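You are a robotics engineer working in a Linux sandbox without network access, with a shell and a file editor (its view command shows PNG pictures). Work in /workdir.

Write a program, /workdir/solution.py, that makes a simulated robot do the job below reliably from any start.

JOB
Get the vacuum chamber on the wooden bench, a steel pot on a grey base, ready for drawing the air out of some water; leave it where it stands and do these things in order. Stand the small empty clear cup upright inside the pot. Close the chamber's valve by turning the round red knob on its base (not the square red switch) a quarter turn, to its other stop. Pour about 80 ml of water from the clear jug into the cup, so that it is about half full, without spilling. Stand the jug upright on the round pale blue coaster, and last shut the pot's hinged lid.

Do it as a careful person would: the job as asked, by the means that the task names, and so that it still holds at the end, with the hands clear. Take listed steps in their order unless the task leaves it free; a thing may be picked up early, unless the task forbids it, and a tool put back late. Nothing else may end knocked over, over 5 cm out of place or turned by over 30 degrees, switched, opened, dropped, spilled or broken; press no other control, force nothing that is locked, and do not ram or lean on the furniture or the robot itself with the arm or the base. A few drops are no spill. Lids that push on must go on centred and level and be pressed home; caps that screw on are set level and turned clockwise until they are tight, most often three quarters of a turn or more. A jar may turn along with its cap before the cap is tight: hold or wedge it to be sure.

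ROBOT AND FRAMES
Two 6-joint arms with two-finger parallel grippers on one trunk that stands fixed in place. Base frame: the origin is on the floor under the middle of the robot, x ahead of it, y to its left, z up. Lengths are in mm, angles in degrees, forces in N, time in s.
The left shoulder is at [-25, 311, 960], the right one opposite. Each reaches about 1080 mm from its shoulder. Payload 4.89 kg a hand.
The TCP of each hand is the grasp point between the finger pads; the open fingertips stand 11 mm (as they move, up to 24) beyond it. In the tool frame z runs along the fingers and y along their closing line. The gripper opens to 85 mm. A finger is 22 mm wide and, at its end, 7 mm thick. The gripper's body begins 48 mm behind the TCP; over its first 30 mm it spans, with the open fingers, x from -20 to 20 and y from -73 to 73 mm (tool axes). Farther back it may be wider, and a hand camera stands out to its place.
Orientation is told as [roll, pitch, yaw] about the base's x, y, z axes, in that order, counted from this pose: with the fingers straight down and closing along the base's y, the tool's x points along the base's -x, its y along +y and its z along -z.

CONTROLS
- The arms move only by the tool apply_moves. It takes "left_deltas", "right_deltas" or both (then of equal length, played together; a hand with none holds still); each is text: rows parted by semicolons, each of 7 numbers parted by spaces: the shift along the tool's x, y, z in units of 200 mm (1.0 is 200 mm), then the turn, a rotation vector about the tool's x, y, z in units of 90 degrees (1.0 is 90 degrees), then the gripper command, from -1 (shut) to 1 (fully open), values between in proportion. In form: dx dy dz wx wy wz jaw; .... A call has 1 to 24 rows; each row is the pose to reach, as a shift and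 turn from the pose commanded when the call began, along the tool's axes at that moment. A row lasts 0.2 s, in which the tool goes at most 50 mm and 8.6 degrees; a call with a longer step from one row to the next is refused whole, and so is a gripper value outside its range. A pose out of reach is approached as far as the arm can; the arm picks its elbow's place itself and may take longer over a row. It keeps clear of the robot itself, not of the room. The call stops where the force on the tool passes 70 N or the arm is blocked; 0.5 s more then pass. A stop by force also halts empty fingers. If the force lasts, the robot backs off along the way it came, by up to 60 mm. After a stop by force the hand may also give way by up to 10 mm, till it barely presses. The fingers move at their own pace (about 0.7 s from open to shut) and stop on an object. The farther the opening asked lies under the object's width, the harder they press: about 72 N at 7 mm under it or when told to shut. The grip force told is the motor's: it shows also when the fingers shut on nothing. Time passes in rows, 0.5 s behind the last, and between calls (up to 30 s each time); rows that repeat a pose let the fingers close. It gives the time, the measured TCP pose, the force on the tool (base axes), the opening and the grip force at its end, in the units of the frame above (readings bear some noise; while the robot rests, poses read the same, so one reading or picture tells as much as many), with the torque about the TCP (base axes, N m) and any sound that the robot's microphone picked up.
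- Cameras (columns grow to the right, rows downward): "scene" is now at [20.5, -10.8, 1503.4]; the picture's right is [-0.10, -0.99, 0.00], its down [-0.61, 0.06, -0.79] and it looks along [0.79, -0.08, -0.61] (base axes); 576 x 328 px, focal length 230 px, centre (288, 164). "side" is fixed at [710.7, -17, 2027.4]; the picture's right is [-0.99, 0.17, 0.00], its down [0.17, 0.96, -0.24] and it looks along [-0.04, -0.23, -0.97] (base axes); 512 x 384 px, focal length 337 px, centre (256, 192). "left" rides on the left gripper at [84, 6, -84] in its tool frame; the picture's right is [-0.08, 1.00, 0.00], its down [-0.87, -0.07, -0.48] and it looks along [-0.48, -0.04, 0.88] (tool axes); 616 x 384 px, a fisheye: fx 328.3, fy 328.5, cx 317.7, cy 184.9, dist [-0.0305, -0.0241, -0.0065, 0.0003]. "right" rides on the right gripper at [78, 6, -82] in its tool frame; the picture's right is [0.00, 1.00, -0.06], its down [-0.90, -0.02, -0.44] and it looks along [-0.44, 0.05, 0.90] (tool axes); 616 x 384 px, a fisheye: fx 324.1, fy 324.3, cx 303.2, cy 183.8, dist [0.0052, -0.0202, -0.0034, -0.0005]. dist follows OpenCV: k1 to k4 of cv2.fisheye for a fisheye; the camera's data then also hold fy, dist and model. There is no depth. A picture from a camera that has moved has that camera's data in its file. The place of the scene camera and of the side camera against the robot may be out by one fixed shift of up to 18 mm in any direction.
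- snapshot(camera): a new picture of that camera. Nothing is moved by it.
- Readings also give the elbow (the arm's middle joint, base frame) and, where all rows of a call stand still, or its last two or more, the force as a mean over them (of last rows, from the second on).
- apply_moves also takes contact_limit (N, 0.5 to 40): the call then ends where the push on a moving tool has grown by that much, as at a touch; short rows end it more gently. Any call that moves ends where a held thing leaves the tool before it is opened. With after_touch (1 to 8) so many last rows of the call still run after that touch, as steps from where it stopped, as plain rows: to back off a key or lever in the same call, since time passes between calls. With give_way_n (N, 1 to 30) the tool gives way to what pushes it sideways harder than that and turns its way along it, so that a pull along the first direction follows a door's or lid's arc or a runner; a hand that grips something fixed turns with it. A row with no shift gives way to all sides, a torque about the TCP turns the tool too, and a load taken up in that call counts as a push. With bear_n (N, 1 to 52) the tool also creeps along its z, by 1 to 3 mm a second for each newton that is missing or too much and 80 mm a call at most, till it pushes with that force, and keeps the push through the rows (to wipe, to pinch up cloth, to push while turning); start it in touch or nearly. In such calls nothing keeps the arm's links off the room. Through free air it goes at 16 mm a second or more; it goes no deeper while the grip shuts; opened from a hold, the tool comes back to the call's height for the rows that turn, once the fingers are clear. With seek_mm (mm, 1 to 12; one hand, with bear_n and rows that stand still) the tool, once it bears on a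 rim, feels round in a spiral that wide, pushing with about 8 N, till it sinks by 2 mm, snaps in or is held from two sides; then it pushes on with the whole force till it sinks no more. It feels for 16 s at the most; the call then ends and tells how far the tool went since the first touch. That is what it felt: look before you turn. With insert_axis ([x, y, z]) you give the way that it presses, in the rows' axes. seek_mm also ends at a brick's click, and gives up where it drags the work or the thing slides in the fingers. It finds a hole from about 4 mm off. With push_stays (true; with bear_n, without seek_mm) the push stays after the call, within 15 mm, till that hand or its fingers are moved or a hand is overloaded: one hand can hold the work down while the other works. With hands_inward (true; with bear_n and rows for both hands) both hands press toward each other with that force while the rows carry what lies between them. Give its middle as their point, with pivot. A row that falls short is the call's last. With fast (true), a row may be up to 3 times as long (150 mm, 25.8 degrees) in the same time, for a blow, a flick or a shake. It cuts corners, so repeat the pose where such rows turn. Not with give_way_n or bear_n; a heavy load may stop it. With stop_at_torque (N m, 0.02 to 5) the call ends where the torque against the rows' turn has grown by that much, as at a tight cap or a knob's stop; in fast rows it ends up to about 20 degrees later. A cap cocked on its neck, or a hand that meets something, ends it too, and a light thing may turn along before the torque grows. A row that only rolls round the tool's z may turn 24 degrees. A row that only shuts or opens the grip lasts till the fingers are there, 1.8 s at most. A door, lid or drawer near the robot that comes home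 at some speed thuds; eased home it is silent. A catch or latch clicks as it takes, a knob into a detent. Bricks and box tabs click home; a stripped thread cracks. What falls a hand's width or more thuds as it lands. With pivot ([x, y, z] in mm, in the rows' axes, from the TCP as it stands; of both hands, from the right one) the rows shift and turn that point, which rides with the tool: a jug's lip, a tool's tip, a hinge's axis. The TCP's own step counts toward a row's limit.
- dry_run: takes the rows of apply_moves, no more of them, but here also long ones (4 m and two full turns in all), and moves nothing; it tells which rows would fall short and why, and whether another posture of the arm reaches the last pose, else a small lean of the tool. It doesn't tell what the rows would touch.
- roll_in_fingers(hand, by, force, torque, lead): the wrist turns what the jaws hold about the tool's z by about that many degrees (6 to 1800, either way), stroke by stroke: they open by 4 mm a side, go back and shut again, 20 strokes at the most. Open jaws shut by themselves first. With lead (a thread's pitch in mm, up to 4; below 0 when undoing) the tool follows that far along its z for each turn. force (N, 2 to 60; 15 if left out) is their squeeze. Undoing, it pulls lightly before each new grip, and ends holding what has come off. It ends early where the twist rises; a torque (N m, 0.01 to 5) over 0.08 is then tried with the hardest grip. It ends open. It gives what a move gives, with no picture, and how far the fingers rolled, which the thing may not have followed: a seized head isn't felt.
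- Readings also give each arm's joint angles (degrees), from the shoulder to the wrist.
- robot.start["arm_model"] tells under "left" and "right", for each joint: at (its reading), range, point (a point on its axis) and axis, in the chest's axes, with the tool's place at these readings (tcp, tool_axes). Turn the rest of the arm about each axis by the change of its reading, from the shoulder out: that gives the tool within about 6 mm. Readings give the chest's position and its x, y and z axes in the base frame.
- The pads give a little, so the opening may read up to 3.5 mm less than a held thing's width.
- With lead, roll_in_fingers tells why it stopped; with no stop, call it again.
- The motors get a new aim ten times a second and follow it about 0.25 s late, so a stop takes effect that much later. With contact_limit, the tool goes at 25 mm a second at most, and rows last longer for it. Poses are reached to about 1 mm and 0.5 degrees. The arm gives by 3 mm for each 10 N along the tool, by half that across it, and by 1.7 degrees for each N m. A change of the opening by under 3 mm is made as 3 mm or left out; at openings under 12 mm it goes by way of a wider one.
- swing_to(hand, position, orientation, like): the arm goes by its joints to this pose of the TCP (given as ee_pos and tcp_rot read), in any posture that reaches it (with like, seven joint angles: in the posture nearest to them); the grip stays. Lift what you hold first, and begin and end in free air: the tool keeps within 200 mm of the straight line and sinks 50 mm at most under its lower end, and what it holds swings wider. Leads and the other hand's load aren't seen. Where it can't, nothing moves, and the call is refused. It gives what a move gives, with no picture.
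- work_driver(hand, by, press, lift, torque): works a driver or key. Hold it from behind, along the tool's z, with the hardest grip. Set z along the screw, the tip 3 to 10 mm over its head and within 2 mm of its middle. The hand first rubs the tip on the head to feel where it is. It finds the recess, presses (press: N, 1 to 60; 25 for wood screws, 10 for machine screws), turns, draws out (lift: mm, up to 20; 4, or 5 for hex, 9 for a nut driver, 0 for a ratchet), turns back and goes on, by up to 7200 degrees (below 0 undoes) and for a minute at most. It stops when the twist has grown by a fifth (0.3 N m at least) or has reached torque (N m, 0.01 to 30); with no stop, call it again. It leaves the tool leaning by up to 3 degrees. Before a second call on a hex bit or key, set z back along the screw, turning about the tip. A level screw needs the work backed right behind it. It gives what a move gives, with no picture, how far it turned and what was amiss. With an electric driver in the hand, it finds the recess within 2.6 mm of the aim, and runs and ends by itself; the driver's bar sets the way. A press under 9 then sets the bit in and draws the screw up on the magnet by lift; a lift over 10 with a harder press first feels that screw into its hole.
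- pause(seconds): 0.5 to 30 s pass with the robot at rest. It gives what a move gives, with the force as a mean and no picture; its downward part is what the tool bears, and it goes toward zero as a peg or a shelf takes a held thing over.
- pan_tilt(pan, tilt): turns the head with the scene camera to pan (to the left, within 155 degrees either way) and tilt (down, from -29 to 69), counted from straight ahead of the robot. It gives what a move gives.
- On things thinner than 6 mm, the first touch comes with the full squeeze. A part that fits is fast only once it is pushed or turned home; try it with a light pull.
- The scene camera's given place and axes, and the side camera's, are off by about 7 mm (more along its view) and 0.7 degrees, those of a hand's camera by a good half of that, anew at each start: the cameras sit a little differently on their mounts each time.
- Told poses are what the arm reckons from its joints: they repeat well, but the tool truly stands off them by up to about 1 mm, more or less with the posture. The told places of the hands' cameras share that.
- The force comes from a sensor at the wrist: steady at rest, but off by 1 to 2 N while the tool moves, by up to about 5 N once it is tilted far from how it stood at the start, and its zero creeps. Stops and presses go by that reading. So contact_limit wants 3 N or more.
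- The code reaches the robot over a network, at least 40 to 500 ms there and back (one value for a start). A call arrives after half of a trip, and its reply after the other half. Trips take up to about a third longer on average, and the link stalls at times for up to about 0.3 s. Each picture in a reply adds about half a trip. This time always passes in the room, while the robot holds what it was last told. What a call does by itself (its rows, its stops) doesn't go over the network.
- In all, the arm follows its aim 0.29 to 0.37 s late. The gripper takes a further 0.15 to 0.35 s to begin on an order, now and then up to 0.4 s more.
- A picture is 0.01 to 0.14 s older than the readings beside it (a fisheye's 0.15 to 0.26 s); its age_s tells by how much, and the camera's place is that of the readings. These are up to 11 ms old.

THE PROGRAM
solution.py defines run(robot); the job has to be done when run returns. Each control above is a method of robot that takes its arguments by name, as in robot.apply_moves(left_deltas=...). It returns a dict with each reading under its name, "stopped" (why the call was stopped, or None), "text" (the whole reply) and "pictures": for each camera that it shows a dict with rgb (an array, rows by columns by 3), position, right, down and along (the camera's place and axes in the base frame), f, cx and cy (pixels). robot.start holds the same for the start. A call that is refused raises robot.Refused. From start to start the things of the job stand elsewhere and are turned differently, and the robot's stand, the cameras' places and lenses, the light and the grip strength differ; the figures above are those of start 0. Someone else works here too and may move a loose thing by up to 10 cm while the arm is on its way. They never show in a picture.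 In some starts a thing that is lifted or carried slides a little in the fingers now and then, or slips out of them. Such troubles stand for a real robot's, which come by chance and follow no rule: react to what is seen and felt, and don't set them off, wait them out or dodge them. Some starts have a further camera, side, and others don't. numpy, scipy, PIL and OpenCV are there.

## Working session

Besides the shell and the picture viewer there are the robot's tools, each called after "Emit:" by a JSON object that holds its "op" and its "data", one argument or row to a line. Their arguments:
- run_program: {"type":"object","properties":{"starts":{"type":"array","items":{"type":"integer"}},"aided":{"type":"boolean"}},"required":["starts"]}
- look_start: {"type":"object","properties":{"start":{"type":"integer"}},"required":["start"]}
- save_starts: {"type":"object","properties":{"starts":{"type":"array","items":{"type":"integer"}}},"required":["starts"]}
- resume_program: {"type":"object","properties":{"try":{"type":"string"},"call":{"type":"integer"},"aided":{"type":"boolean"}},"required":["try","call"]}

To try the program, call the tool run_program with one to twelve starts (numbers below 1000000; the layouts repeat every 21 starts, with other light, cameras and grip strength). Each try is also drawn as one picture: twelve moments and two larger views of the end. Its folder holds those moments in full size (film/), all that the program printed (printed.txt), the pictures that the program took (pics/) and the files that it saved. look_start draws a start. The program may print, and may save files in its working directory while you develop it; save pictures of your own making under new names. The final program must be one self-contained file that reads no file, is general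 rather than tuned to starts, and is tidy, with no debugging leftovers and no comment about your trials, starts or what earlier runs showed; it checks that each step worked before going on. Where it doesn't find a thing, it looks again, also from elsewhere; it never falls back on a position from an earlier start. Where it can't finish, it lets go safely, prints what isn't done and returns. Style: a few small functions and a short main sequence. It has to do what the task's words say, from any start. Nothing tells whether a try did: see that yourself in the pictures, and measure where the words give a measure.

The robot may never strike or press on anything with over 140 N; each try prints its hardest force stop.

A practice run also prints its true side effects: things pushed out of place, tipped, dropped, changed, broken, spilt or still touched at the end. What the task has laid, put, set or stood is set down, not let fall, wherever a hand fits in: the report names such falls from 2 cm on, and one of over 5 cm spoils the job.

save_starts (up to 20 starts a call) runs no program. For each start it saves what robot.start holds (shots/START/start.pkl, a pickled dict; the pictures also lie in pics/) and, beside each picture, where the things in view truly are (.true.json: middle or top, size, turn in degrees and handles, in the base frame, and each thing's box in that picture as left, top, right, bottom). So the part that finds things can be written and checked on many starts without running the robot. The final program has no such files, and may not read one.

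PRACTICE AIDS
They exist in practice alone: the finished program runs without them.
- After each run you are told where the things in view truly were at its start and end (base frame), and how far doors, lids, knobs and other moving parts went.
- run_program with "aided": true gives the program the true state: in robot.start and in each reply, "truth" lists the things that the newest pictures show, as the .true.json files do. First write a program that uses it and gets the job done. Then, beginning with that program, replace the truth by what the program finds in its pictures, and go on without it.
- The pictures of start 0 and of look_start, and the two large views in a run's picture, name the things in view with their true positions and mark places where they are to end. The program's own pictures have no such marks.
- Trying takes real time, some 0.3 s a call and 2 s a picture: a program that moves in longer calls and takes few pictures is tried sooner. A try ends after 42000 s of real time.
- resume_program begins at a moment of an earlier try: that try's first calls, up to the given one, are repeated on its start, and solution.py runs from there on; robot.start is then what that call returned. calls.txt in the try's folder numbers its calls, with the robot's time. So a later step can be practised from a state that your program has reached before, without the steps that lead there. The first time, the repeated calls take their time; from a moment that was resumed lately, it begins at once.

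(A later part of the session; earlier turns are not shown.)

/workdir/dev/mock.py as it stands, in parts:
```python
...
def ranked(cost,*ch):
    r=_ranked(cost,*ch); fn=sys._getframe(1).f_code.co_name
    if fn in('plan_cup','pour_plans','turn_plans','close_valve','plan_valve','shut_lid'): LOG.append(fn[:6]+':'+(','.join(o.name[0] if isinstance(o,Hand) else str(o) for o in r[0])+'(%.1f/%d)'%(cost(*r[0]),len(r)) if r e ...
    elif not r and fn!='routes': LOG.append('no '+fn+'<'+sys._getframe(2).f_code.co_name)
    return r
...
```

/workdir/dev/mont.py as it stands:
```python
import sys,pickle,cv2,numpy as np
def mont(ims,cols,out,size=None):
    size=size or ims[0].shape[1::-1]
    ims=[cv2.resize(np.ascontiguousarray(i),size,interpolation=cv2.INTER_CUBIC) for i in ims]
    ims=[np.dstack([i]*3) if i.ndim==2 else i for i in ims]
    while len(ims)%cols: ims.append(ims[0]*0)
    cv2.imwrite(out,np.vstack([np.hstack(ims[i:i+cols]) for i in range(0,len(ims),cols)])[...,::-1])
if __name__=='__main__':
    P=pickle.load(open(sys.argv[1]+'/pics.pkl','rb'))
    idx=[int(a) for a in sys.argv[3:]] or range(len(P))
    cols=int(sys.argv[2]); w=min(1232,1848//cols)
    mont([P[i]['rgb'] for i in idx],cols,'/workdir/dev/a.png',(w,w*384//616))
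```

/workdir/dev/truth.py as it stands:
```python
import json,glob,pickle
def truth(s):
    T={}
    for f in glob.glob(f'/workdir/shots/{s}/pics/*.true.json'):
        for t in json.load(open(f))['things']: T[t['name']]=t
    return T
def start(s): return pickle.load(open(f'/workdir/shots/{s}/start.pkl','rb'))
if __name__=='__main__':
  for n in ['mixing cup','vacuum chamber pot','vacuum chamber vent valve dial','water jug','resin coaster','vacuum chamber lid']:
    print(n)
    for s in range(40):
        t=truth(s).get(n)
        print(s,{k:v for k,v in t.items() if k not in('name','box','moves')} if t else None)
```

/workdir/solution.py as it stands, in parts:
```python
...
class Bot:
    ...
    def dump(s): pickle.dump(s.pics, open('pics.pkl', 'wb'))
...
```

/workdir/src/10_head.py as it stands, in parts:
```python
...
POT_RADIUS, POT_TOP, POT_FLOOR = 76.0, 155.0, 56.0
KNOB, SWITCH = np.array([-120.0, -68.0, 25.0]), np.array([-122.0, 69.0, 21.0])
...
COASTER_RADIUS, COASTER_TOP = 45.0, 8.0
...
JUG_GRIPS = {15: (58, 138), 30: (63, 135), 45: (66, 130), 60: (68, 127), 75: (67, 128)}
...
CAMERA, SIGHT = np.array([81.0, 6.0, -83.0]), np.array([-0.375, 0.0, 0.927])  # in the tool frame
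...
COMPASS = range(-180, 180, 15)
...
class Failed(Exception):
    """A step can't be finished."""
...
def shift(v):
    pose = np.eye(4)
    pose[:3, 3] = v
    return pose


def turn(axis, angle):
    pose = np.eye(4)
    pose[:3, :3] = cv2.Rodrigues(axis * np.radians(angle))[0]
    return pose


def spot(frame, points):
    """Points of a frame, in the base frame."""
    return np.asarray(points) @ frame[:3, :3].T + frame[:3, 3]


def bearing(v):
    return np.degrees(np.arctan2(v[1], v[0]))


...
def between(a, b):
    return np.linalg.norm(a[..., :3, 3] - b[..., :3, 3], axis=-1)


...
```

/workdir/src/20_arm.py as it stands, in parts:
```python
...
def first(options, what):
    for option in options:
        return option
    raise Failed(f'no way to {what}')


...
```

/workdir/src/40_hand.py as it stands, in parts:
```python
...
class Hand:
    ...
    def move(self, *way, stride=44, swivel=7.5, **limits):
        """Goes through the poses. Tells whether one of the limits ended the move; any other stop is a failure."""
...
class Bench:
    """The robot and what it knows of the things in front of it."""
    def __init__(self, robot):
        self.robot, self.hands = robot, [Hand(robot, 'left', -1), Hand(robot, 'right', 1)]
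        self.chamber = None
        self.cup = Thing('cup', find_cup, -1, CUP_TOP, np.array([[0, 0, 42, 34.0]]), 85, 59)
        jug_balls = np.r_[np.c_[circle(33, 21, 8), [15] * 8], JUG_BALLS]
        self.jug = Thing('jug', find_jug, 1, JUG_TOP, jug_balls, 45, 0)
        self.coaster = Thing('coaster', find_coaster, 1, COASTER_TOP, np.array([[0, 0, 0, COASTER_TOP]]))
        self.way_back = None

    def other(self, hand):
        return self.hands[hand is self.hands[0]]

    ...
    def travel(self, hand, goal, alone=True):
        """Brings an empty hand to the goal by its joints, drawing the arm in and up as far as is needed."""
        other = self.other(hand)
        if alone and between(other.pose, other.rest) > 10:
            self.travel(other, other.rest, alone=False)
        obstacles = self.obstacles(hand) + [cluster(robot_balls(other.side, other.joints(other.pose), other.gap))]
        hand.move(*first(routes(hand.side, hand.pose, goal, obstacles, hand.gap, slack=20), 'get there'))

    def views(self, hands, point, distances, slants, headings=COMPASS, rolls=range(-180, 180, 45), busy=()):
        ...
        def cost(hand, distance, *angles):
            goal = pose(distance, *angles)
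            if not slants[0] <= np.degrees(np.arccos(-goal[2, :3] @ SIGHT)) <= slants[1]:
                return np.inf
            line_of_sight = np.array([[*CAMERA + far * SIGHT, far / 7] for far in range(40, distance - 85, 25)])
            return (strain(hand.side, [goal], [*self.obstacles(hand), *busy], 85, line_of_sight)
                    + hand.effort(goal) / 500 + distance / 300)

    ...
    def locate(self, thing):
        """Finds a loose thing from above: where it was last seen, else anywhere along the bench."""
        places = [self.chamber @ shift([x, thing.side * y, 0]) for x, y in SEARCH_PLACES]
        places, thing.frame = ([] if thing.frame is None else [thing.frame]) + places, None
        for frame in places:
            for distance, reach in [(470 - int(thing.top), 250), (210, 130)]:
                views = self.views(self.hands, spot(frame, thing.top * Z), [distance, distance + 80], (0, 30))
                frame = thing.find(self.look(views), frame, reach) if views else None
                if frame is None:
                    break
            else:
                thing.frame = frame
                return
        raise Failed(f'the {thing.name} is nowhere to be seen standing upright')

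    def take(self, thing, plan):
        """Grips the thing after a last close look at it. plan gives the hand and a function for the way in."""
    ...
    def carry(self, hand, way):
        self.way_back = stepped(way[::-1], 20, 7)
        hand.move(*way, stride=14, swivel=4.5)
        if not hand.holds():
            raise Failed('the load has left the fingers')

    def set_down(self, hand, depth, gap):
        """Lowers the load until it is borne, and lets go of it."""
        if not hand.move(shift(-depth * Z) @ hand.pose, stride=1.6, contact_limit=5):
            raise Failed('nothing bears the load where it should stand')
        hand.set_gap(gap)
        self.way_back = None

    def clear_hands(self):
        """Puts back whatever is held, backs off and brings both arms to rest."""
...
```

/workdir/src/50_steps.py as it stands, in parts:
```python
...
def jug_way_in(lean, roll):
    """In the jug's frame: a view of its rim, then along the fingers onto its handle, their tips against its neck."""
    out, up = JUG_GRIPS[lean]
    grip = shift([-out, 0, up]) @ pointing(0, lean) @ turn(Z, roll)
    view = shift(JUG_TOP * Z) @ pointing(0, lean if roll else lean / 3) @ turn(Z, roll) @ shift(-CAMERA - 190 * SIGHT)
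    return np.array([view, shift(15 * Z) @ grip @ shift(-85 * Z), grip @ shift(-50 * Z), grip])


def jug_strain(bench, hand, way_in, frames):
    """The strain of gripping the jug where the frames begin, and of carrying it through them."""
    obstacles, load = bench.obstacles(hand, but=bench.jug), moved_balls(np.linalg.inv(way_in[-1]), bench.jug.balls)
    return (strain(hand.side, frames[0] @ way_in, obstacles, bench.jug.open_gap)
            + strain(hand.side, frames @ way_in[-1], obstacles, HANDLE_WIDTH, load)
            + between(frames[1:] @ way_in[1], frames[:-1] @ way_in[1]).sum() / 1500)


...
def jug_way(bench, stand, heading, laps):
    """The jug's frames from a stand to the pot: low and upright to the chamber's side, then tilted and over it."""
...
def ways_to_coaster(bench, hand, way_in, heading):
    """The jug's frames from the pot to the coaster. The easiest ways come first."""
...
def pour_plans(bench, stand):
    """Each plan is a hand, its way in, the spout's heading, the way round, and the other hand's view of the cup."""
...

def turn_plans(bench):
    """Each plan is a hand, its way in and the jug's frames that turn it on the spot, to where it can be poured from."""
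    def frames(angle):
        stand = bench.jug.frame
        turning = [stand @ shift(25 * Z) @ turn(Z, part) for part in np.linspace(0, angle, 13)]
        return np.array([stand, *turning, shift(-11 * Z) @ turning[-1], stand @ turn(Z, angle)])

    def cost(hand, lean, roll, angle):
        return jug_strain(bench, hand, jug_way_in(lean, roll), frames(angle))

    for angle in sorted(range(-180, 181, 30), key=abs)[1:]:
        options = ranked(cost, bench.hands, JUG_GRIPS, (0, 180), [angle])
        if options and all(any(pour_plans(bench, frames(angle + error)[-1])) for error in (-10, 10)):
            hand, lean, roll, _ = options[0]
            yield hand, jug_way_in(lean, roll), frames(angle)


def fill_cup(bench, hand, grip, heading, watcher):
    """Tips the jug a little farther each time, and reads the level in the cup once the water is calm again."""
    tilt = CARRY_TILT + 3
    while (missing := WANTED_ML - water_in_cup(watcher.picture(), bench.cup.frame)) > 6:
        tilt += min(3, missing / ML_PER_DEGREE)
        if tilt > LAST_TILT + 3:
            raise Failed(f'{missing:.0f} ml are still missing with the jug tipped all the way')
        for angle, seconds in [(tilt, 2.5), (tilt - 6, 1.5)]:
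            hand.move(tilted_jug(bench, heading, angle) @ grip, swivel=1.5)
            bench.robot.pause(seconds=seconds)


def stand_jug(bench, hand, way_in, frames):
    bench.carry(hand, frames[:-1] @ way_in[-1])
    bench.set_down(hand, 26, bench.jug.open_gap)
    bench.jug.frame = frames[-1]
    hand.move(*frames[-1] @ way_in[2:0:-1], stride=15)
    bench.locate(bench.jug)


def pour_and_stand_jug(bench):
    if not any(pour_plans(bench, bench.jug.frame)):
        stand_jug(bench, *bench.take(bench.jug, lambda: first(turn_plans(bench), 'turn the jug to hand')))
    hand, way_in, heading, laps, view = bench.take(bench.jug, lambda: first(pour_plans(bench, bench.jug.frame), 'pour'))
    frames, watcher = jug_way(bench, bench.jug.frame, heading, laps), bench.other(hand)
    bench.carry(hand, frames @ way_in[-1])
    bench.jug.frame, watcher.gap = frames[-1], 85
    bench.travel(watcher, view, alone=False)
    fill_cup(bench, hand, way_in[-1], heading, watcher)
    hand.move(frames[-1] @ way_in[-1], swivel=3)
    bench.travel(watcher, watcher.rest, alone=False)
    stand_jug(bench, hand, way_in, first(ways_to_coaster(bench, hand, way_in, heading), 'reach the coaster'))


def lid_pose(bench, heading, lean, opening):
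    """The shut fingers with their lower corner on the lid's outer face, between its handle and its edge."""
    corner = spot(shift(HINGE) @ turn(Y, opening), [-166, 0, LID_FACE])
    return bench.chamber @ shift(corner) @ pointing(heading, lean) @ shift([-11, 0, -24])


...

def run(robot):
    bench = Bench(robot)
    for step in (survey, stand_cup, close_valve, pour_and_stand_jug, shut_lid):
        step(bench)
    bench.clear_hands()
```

```bash
cd /workdir; paste - - < runs/010_start9/printed.txt | head -0; grep -v '^(\[' runs/010_start9/printed.txt >/dev/null; python3 - <<'E'
L=open('/workdir/runs/010_start9/printed.txt').read().split('\n')
o=''
for l in L[:34]:
    if l.startswith('(['): o+=' '+l
    else: o+='\n'+l[:125]
print(o)
E
python3 dev/mont.py runs/010_start9 2
```

```text
('at', 68, 127, 60) t 7.3 [664.8, 439.8, 930.1] [0.0, -59.5, -85.0] F [1.4, 0.8, -1.4] T [-0.27, 0.06, -0.2] gap 45.3 0.0 {} ([668.0, 394.0, 887.0], 0)
shut t 9.3 [664.4, 439.9, 929.6] [-0.3, -59.6, -84.8] F [1.23, 0.81, -1.34] T [-0.36, 0.07, -0.24] gap 19.5 46.3 {} ([669.0, 395.0, 887.0], 0)
up t 10.6 [663.7, 439.6, 948.1] [0.5, -59.6, -85.3] F [1.1, 0.7, -10.5] T [0.11, 0.1, -0.19] gap 19.5 45.9 {} ([668.0, 395.0, 905.0], 0)
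4 t 12.1 [664.0, 439.3, 948.2] [0.2, -59.8, -85.0] F [1.62, 1.13, -10.4] T [0.06, 0.1, -0.24] gap 19.5 17.6 {} ([669.0, 395.0, 905.0], 0)
2 t 15.4 [664.0, 439.3, 948.2] [0.2, -59.8, -85.0] F [1.64, 1.14, -10.4] T [0.04, 0.12, -0.27] gap 19.5 17.4 {} ([669.0, 395.0, 905.0], 0)
0.5 t 19.4 [664.6, 439.6, 948.7] [0.4, -60.1, -85.1] F [1.33, 1.39, -4.14] T [-0.33, 0.06, -0.2] gap 19.2 0.1 {} ([672.0, 376.0, 887.0], 0)
-1 t 22.7 [664.6, 439.6, 948.6] [0.4, -60.1, -85.1] F [1.17, 1.26, -1.74] T [-0.32, 0.03, -0.19] gap 19.2 0.0 {} ([672.0, 376.0, 887.0], 0)
down t 28.9 [663.6, 438.6, 924.8] [0.3, -60.1, -85.1] F [1.6, 1.1, -1.4] T [-0.27, 0.08, -0.25] gap 19.2 0.1 {}
('at', 67, 128, 75) t 36.5 [666.1, 420.7, 930.6] [-0.1, -75.0, -81.7] F [0.9, 1.6, -1.6] T [-0.33, -0.01, -0.19] gap 45.3 0.1 ([672.0, 376.0, 887.0], 0)
shut t 38.5 [666.0, 419.6, 930.8] [-0.6, -75.0, -81.2] F [0.97, 1.45, -1.42] T [-0.43, 0.06, -0.2] gap 16.7 50.3 {} ([673.0, 376.0, 887.0], 0)
up t 39.8 [665.6, 420.6, 949.0] [-0.1, -74.8, -82.2] F [1.7, 0.2, -9.7] T [0.21, 0.06, -0.27] gap 16.7 49.7 {} ([672.0, 377.0, 905.0], 0)
4 t 41.3 [665.9, 420.9, 949.1] [1.1, -75.1, -83.5] F [1.5, 0.7, -10.0] T [0.13, 0.04, -0.24] gap 16.7 20.2 {} ([672.0, 378.0, 904.0], 1)
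2 t 44.7 [665.9, 420.9, 949.1] [1.1, -75.1, -83.5] F [1.56, 0.76, -10.07] T [0.12, 0.05, -0.25] gap 16.4 19.1 {} ([672.0, 379.0, 904.0], 2)
0.5 t 48.8 [665.4, 420.3, 948.6] [0.5, -74.8, -82.9] F [1.65, 0.55, -5.26] T [-0.21, 0.14, -0.25] gap 23.6 40.5 {} ([674.0, 387.0, 896.0], 11)
-1 t 53.6 [665.9, 420.3, 949.0] [0.8, -74.3, -83.2] F [1.16, 0.82, -1.49] T [-0.04, 0.09, -0.3] gap 23.6 30.6 {} ([674.0, 388.0, 897.0], 11)
stopped stopped in row 10 (left hand): the force on the tool changed by as much as was asked; the commanded pose now lies on 
down t 58.8 [665.2, 420.8, 937.4] [-2.7, -75.1, -79.2] F [1.5, 0.3, -2.0] T [-0.25, 0.23, -0.26] gap 23.2 29.3 {'stopped in r
('at', 70, 126, 75) t 67.2 [670.1, 427.4, 928.0] [1.5, -74.8, -83.4] F [1.6, 1.3, -1.3] T [-0.28, 0.03, -0.27] gap 45.0 0.1 { ([677.0, 380.0, 887.0], 0)
shut t 69.2 [670.3, 426.9, 928.1] [1.8, -74.7, -83.8] F [1.73, 1.31, -1.49] T [-0.19, 0.1, -0.28] gap 18.0 48.0 {}
```

View /workdir/dev/a.png

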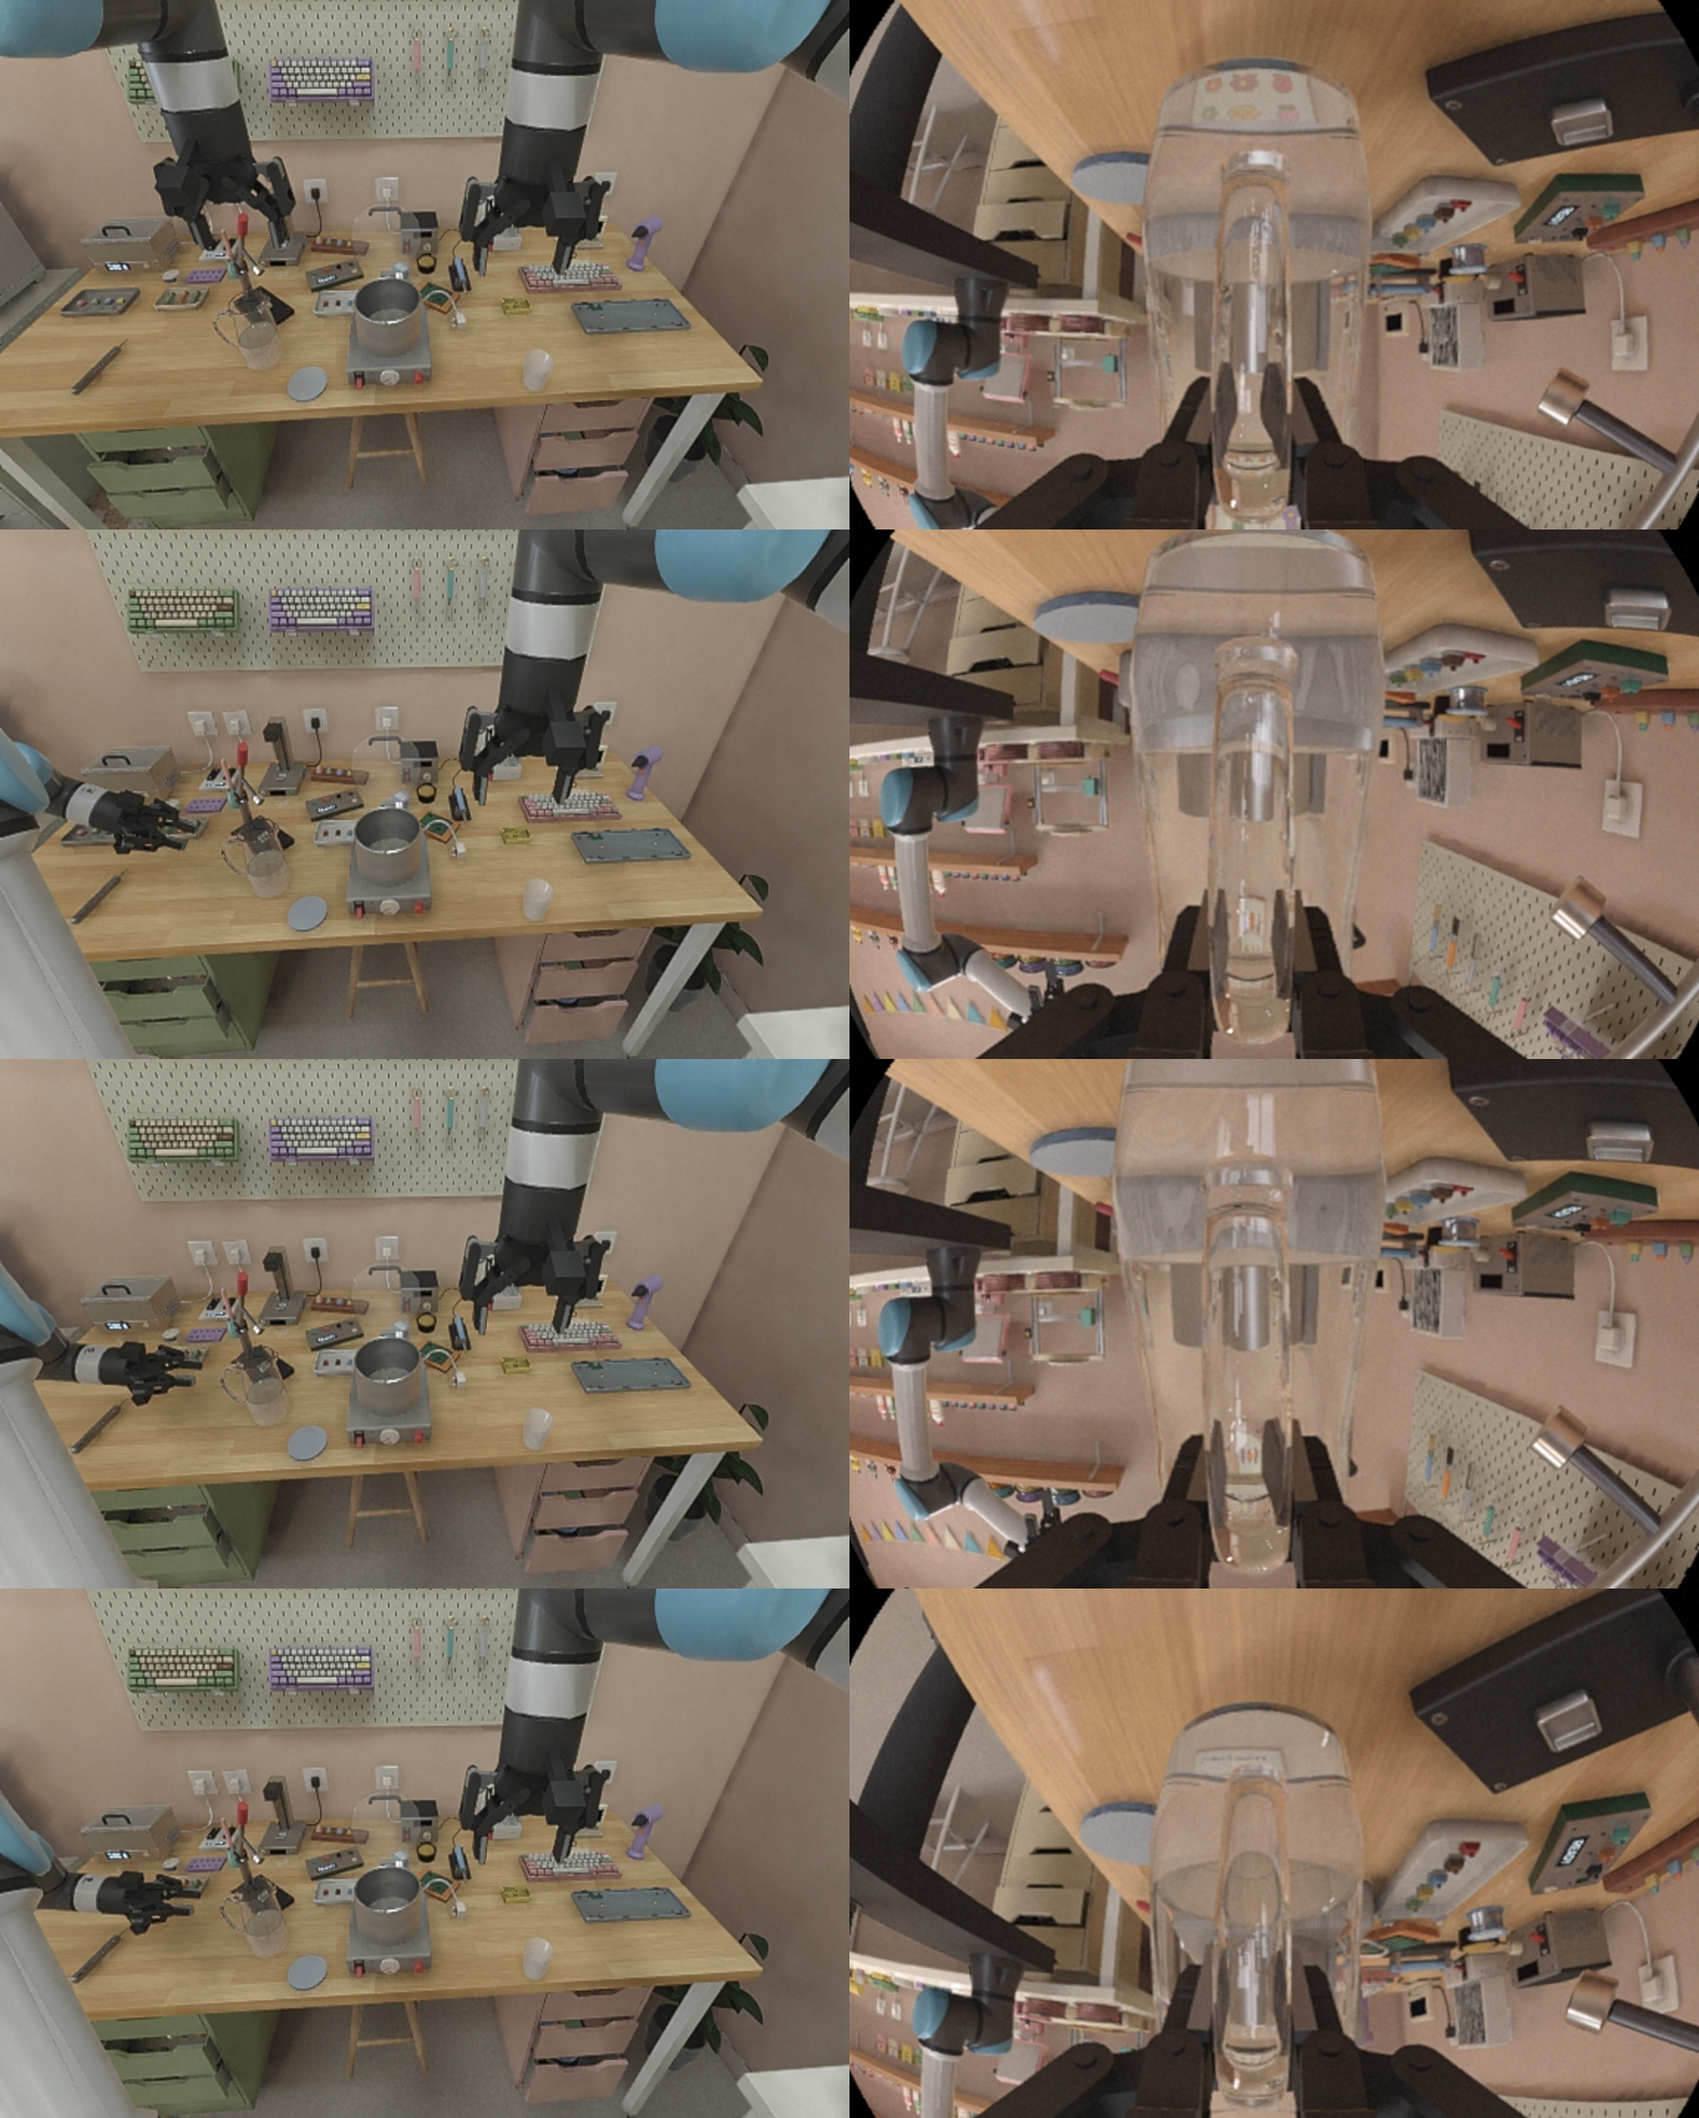

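```bash
cd /workdir; python3 - <<'E'
s=open('src/10_head.py').read()
import re
s=re.sub(r"JUG_GRIPS = .*","JUG_GRIPS = {15: (56.5, 138), 30: (61, 135), 45: (64, 130), 60: (66, 127), 75: (65, 128)}",s)
open('src/10_head.py','w').write(s)
s=open('src/40_hand.py').read()
s=s.replace("""            for distance, reach in [(470 - int(thing.top), 250), (210, 130)]:
                views = self.views(self.hands, spot(frame, thing.top * Z), [distance, distance + 80], (0, 30))
""","""            for distances, reach in [([350], 250), ([210, 290], 130)]:
                views = self.views(self.hands, spot(frame, thing.top * Z), distances, (0, 42))
""")
s=s.replace("""            if not slants[0] <= np.degrees(np.arccos(-goal[2, :3] @ SIGHT)) <= slants[1]:
""","""            slant = np.degrees(np.arccos(-goal[2, :3] @ SIGHT))
            if not slants[0] <= slant <= slants[1]:
""").replace("+ distance / 300)","+ distance / 300 + slant / 100)")
s=s.replace("        self.way_back = None\n\n    def other","        self.way_back, self.filled = None, False\n\n    def other")
open('src/40_hand.py','w').write(s)
s=open('src/50_steps.py').read()
a=s.index("def turn_plans"); b=s.index("def fill_cup")
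s=s[:a]+'''def shift_plans(bench, goal, angles):
    """Each plan is a hand, its way in and the jug's frames that bring it to the goal, turned by one of the angles."""
    def frames(angle):
        stand = bench.jug.frame
        low = [shift((goal - stand)[:3, 3] * part + 28 * Z) @ stand @ turn(Z, angle * part) for part in np.linspace(0, 1, 13)]
        return np.array([stand, *low, shift(-14 * Z) @ low[-1], shift(-28 * Z) @ low[-1]])

    def cost(hand, lean, roll, angle):
        return sum(jug_strain(bench, hand, jug_way_in(lean, roll), frames(angle)[::order]) for order in (1, -1))

    for hand, lean, roll, angle in ranked(cost, bench.hands, JUG_GRIPS, (0, 180), angles):
        yield hand, jug_way_in(lean, roll), frames(angle)


def turn_plans(bench):
    """Plans that turn the jug on the spot, to where it can be poured from."""
    for angle in sorted(range(-180, 181, 30), key=abs)[1:]:
        if all(any(pour_plans(bench, bench.jug.frame @ turn(Z, angle + error))) for error in (-10, 10)):
            yield from shift_plans(bench, bench.jug.frame, [angle])


'''+s[b:]
a=s.index("def stand_jug"); b=s.index("def lid_pose")
s=s[:a]+'''def put_jug(bench, hand, way_in, frames):
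    bench.carry(hand, frames[:-1] @ way_in[-1])
    bench.set_down(hand, 26, bench.jug.open_gap)
    bench.jug.frame = frames[-1]
    hand.move(*frames[-1] @ way_in[2:0:-1], stride=15)


def pour_water(bench):
    """Fills the cup half, and brings the jug to the coaster in the same grip."""
    if bench.filled:
        return
    bench.locate(bench.jug)
    if not any(pour_plans(bench, bench.jug.frame)):
        put_jug(bench, *bench.take(bench.jug, lambda: first(turn_plans(bench), 'turn the jug to hand')))
    hand, way_in, heading, laps, view = bench.take(bench.jug, lambda: first(pour_plans(bench, bench.jug.frame), 'pour'))
    frames, watcher = jug_way(bench, bench.jug.frame, heading, laps), bench.other(hand)
    bench.carry(hand, frames @ way_in[-1])
    bench.jug.frame, watcher.gap = frames[-1], 85
    bench.travel(watcher, view, alone=False)
    fill_cup(bench, hand, way_in[-1], heading, watcher)
    bench.filled = True
    hand.move(frames[-1] @ way_in[-1], swivel=3)
    bench.travel(watcher, watcher.rest, alone=False)
    bench.jug.frame = frames[0]
    put_jug(bench, hand, way_in, first(ways_to_coaster(bench, hand, way_in, heading), 'reach the coaster'))


def stand_jug(bench):
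    """Sees that the jug stands on the coaster, and sets it there if it doesn't."""
    for _ in range(3):
        bench.locate(bench.jug)
        goal = bench.coaster.frame @ shift(COASTER_TOP * Z)
        if between(bench.jug.frame, goal) < 14:
            return
        put_jug(bench, *bench.take(bench.jug, lambda: first(shift_plans(bench, goal, COMPASS[::2]), 'reach the coaster')))
    raise Failed('the jug does not stay on the coaster')


'''+s[b:]
a=s.index("def run(robot)")
s=s[:a]+'''def attempt(bench, step, tries=4):
    """Does a step, beginning anew with clear hands after a mishap. Tells whether it was done."""
    for failures in range(tries):
        try:
            if failures:
                bench.clear_hands()
            step(bench)
            return True
        except (Failed, bench.robot.Refused) as mishap:
            print(f'{step.__name__}: {mishap}')
    return False


def run(robot):
    bench = Bench(robot)
    steps = [survey, stand_cup, close_valve, pour_water, stand_jug, shut_lid]
    while steps and attempt(bench, steps[0]):
        steps.pop(0)
    attempt(bench, Bench.clear_hands)
    print('Not done: ' + ', '.join(step.__name__.replace('_', ' ') for step in steps) if steps else 'All done.')
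'''
open('src/50_steps.py','w').write(s)
E
cat > dev/log.py <<'E'


# ================= development logging
import pickle, sys, traceback, time
DEV = dict(T={}, pics=[], t=0)
def true_frames():
    T = DEV['T']
    if 'mixing cup' not in T: return {}
    z = T['vacuum chamber pot']['top'][2] - 56; a = T['vacuum chamber pot']['yaw'] + 90
    fr = lambda p, dz, a: shift([p[0], p[1], p[2] - dz]) @ turn(Z, a)
    return dict(chamber=fr(T['vacuum chamber pot']['top'], 56, a), cup=fr(T['mixing cup']['centre'], 35, a),
                jug=fr(T['water jug']['centre'], 84, T['water jug']['yaw'] + 180) @ shift(22.5 * X), coaster=fr(T['resin coaster']['centre'], 4, a))
class Spy:
    def __init__(s, robot):
        s.r, s.start, s.Refused, s.was = robot, robot.start, robot.Refused, {}; s.note(robot.start); s.f = open('log.txt', 'w'); s.n = 0
    def note(s, rep):
        out = ''
        for t in rep.get('truth', []):
            DEV['T'][t['name']] = t
            if t['name'] in ('mixing cup', 'water jug', 'resin coaster', 'vacuum chamber vent valve dial', 'vacuum chamber lid'):
                v = t['now'] if 'now' in t else ([int(x) for x in t['centre']], t['yaw'], t.get('tilt'))
                if s.was.get(t['name']) != v: out += f" {t['name'].split()[-1]}={v}"
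                s.was[t['name']] = v
        return out
    def __getattr__(s, name):
        def call(**k):
            t0 = time.time(); rep = getattr(s.r, name)(**k); ch = s.note(rep); s.n += 1
            st = [f.name for f in traceback.extract_stack() if f.name not in ('call', 'move', 'attempt', '<lambda>')]; st = '>'.join(st[len(st) - st[::-1].index('run'):])
            h = 'left' if 'left_deltas' in k else 'right' if 'right_deltas' in k else None; DEV['t'] = rep.get('time', DEV['t'])
            line = f"{s.n} t={DEV['t']} ({time.time() - t0:.0f}s) {st} {name if not h else h[0]} { {a: b for a, b in k.items() if 'deltas' not in a} or ''}"
            if h: line += f" {rep[h + '_ee_pos']} {rep[h + '_tcp_rot']} F{rep[h + '_force']} gap {rep[h + '_finger_gap']}/{rep[h + '_grasp_force']}"
            if name == 'pause': line += f" {rep.get('left_mean force')} {rep.get('right_mean force')}"
            extra = {a: str(v)[:90] for a, v in rep.items() if not a.startswith(('left_', 'right_', 'chest', 'head', 'left joints', 'right joints')) and a not in ('text', 'time', 'stopped', 'truth', 'pictures')}
            print(line, (extra or '') if name != 'snapshot' else f"pic{len(DEV['pics'])}", ch, file=s.f, flush=True)
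            if name == 'snapshot':
                hands = {x.name: x.pose for x in DEV['bench'].hands}
                DEV['pics'].append({**rep['pictures'][k['camera']], 'cam': k['camera'], 'tag': st, 'true': true_frames(), 'truth': dict(DEV['T']), 'pose': hands, 'errors': {x.name: x.camera_error for x in DEV['bench'].hands}})
            return rep
        return call
def stub(n):
    def f(p, g, reach):
        F = true_frames()[n]
        if n != 'jug': F[:3, :3] = g[:3, :3]
        return F if between(F, g) < reach and DEV['T'][{'cup': 'mixing cup', 'jug': 'water jug', 'coaster': 'resin coaster'}[n]].get('tilt', 0) < 10 else None
    return f
def spied(name, f):
    def g(picture, *a):
        t0 = time.time(); r = f(picture, *a); DEV['pics'][-1].setdefault('calls', []).append((name, a, r))
        v = r if np.ndim(r) < 2 else np.r_[r[:3, 3], bearing(r[:, 0])]
        print('   ', name, None if v is None else np.round(v, 1), f'{time.time() - t0:.1f}s', file=DEV['spy'].f, flush=True); return r
    return g
_run, _init = run, Bench.__init__
def _spy_init(self, robot): _init(self, robot); DEV['bench'] = self
Bench.__init__ = _spy_init
def run(robot):
    G = globals()
    for n in ('find_cup', 'find_jug', 'find_coaster', 'find_chamber', 'find_rim', 'find_knob', 'water_in_cup'): G[n] = spied(n, G[n])
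    DEV['spy'] = Spy(robot)
    try: _run(DEV['spy'])
    finally: pickle.dump(DEV['pics'], open('pics.pkl', 'wb')); print('camera errors', [h.camera_error.round(1).tolist() for h in DEV['bench'].hands])
E
cat > dev/stubs.py <<'E'
find_cup, find_jug, find_coaster = map(stub, ('cup', 'jug', 'coaster'))
find_chamber = lambda p: true_frames()['chamber']
find_rim = lambda p, r: spot(true_frames()['chamber'], POT_TOP * Z)
def find_knob(p, c):
    k = np.array(DEV['T']['vacuum chamber vent valve dial']['centre']); return c @ turn(Z, bearing(spot(np.linalg.inv(c), k)) - bearing(KNOB))
water_in_cup = lambda p, c: 80.0
E
cat src/[1245]*.py dev/log.py dev/stubs.py > solution.py; sed -i 's/pour_and_stand_jug/pour_water/' dev/mock.py; python3 dev/mock.py "[9,11]"
```

```text
All done.
9 t 232 cpu 23 (25, '9 pour_water') plan_c:r,45,0,0(1.1/584) close_:l,30,0(0.4/42) pour_p:l,45,180,-90,1(1.6/55) pour_p:l,45,180,-90,1(1.6/55) => l lean 45 h -90 watch d=259 shut_l:l,0,25(0.3/23)
All done.
11 t 272 cpu 33 (33, '12 take') plan_c:r,-30,32,0(2.0/13) close_:r,30,0(0.4/39) pour_p:NONE pour_p:NONE pour_p:NONE pour_p:NONE pour_p:NONE pour_p:l,75,180,0,1(3.2/11) no views<pour_plans pour_p:NONE pour_p:l,75,180,-90,0(3.7/4) pour_p:NONE pour_p:l,75,180,0,1(3.4/11) no views<pour_plans pour_p:l,75,180,0,1(3.2/11) no views<pour_plans pour_p:l,75,180,0,1(3.2/11) no views<pour_plans => l lean 75 h -15 watch d=319 shut_l:l,0,45(0.6/5)
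```

Emit:
{"op": "run_program", "data": {
  "starts": [0,4,14],
  "aided": true
}}

```text
start 0: the program ran to its end; ended at 309 s after 120 calls; force stops 0; side effects: none; picture: runs/011_start0/film.png
truly, at the start (base frame, mm): mixing cup middle [718.0, -675.0, 837.0], turned -37.0 degrees; vacuum chamber pot top [780.0, -223.0, 858.0], turned -91.0 degrees; vacuum chamber vent valve dial middle [659.0, -289.0, 827.0], turned to 90.0 degrees (shut 0.0, open 90.0); water jug middle [756.0, 139.0, 886.0], turned 168.0 degrees; resin coaster middle [682.0, -49.0, 806.0], turned -96.0 degrees; vacuum chamber lid middle [879.0, -225.0, 1050.0], turned to 95.0 degrees (shut 0.0, open 95.0)
truly, at the end (base frame, mm): mixing cup middle [780.0, -223.0, 893.0], turned -42.0 degrees; vacuum chamber pot top [780.0, -223.0, 858.0], turned -91.0 degrees; vacuum chamber vent valve dial middle [659.0, -289.0, 827.0], turned to 1.5 degrees (shut 0.0, open 90.0); water jug middle [668.0, -49.0, 894.0], turned 179.0 degrees; resin coaster middle [683.0, -49.0, 806.0], turned -96.0 degrees; vacuum chamber lid middle [778.0, -223.0, 960.0], turned to -0.0 degrees (shut 0.0, open 95.0)
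truly, parts that move: vacuum chamber vent valve dial turns from 0 (shut) to 90 (open) degrees: 90 at the start, 1.5 to 90 on the way, 1.5 at the end; vacuum chamber lid turns from 0 (shut) to 95 (open) degrees: 95 at the start, -0 to 95 on the way, -0 at the end; vacuum chamber pump switch turns from 0 (shut) to 44 (open) degrees: -0 at the start, -0 to -0 on the way, -0 at the end; switch opener lever turns from 60 (shut) to 0 (open) degrees: 60 at the start, 60 to 60 on the way, 60 at the end; brass tip cleaner wool slides from 0 (shut) to 9 (open) mm: -0 at the start, -0 to -0 on the way, -0 at the end; vacuum chamber gauge needle turns from 0 (shut) to 245 (open) degrees: -0 at the start, -0 to -0 on the way, -0 at the end; test keyboard control key slides from 0 (shut) to 4 (open) mm: -0 at the start, -0 to -0 on the way, -0 at the end; test keyboard system key slides from 0 (shut) to 4 (open) mm: -0 at the start, -0 to -0 on the way, -0 at the end
shut_lid: stopped in row 3 (right hand): the held thing left the tool; the commanded pose is now the measured one
shut_lid: stopped in row 3 (right hand): the held thing left the tool; the commanded pose is now the measured one
shut_lid: the lid is not felt lying on the rim
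shut_lid: the lid is not felt lying on the rim
Not done: shut lid
camera errors [[0.0, -0.0, 0.0], [0.0, 0.0, 0.0]]

start 4: the program ran to its end; ended at 297 s after 121 calls; force stops 0; side effects: none; picture: runs/011_start4/film.png
truly, at the start (base frame, mm): mixing cup middle [404.0, -437.0, 841.0], turned 96.0 degrees; vacuum chamber pot top [531.0, -77.0, 862.0], turned -93.0 degrees; vacuum chamber vent valve dial middle [407.0, -138.0, 831.0], turned to 90.0 degrees (shut 0.0, open 90.0); water jug middle [555.0, 371.0, 890.0], turned -143.0 degrees; resin coaster middle [522.0, 159.0, 810.0], turned -99.0 degrees; vacuum chamber lid middle [630.0, -83.0, 1055.0], turned to 95.0 degrees (shut 0.0, open 95.0)
truly, at the end (base frame, mm): mixing cup middle [531.0, -78.0, 897.0], turned 96.0 degrees; vacuum chamber pot top [531.0, -77.0, 862.0], turned -93.0 degrees; vacuum chamber vent valve dial middle [407.0, -138.0, 831.0], turned to 1.9 degrees (shut 0.0, open 90.0); water jug middle [523.0, 178.0, 898.0], turned 88.0 degrees; resin coaster middle [522.0, 159.0, 810.0], turned -99.0 degrees; vacuum chamber lid middle [529.0, -77.0, 964.0], turned to -0.0 degrees (shut 0.0, open 95.0)
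truly, parts that move: vacuum chamber vent valve dial turns from 0 (shut) to 90 (open) degrees: 90 at the start, 1.5 to 90 on the way, 1.9 at the end; vacuum chamber lid turns from 0 (shut) to 95 (open) degrees: 95 at the start, -0 to 95 on the way, -0 at the end; vacuum chamber pump switch turns from 0 (shut) to 44 (open) degrees: -0 at the start, -0 to -0 on the way, -0 at the end; switch opener lever turns from 60 (shut) to 0 (open) degrees: 60 at the start, 60 to 60 on the way, 60 at the end; hot-swap board test button slides from 0 (shut) to 2 (open) mm: -0 at the start, -0 to -0 on the way, -0 at the end; test keyboard control key slides from 0 (shut) to 4 (open) mm: -0 at the start, -0 to -0 on the way, -0 at the end; test keyboard system key slides from 0 (shut) to 4 (open) mm: -0 at the start, -0 to -0 on the way, -0 at the end; test keyboard shift key slides from 0 (shut) to 4 (open) mm: -0 at the start, -0 to -0 on the way, -0 at the end
shut_lid: stopped in row 3 (left hand): the held thing left the tool; the commanded pose is now the measured one
shut_lid: the lid is not felt lying on the rim
shut_lid: the lid is not felt lying on the rim
shut_lid: the lid is not felt lying on the rim
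Not done: shut lid
camera errors [[0.0, 0.0, 0.0], [-0.0, 0.0, 0.0]]

start 14: the program ran to its end; ended at 311 s after 122 calls; force stops 0; side effects: none; picture: runs/011_start14/film.png
truly, at the start (base frame, mm): mixing cup middle [488.0, -430.0, 831.0], turned 15.0 degrees; vacuum chamber pot top [373.0, 2.0, 851.0], turned -88.0 degrees; vacuum chamber vent valve dial middle [255.0, -70.0, 820.0], turned to 90.0 degrees (shut 0.0, open 90.0); water jug middle [385.0, 422.0, 879.0], turned 93.0 degrees; resin coaster middle [256.0, 233.0, 799.0], turned -178.0 degrees; vacuum chamber lid middle [472.0, 5.0, 1044.0], turned to 95.0 degrees (shut 0.0, open 95.0); switch opener lever middle [541.0, 388.0, 1011.0], turned to 60.0 degrees (shut 60.0, open 0.0)
truly, at the end (base frame, mm): mixing cup middle [373.0, 2.0, 887.0], turned 15.0 degrees; vacuum chamber pot top [373.0, 2.0, 851.0], turned -88.0 degrees; vacuum chamber vent valve dial middle [255.0, -69.0, 820.0], turned to 0.1 degrees (shut 0.0, open 90.0); water jug middle [264.0, 249.0, 887.0], turned 62.0 degrees; resin coaster middle [256.0, 233.0, 799.0], turned -178.0 degrees; vacuum chamber lid middle [371.0, 2.0, 954.0], turned to -0.0 degrees (shut 0.0, open 95.0); switch opener lever middle [541.0, 388.0, 1011.0], turned to 60.0 degrees (shut 60.0, open 0.0)
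truly, parts that move: vacuum chamber vent valve dial turns from 0 (shut) to 90 (open) degrees: 90 at the start, 0.1 to 90 on the way, 0.1 at the end; vacuum chamber lid turns from 0 (shut) to 95 (open) degrees: 95 at the start, -0 to 95 on the way, -0 at the end; switch opener lever turns from 60 (shut) to 0 (open) degrees: 60 at the start, 60 to 60 on the way, 60 at the end; vacuum chamber pump switch turns from 0 (shut) to 44 (open) degrees: -0 at the start, -0 to -0 on the way, -0 at the end; switch force tester probe slides from 0 (shut) to 46 (open) mm: 0 at the start, 0 to 0 on the way, 0 at the end; hot-swap board test button slides from 0 (shut) to 2 (open) mm: -0 at the start, -0 to -0 on the way, -0 at the end; vacuum chamber gauge needle turns from 0 (shut) to 245 (open) degrees: -0 at the start, -0 to -0 on the way, -0 at the end; test keyboard control key slides from 0 (shut) to 4 (open) mm: -0 at the start, -0 to -0 on the way, -0 at the end
shut_lid: stopped in row 3 (left hand): the held thing left the tool; the commanded pose is now the measured one
shut_lid: the lid is not felt lying on the rim
shut_lid: stopped in row 3 (left hand): the held thing left the tool; the commanded pose is now the measured one
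shut_lid: the lid is not felt lying on the rim
Not done: shut lid
camera errors [[-0.0, 0.0, -0.0], [-0.0, -0.0, -0.0]]
```

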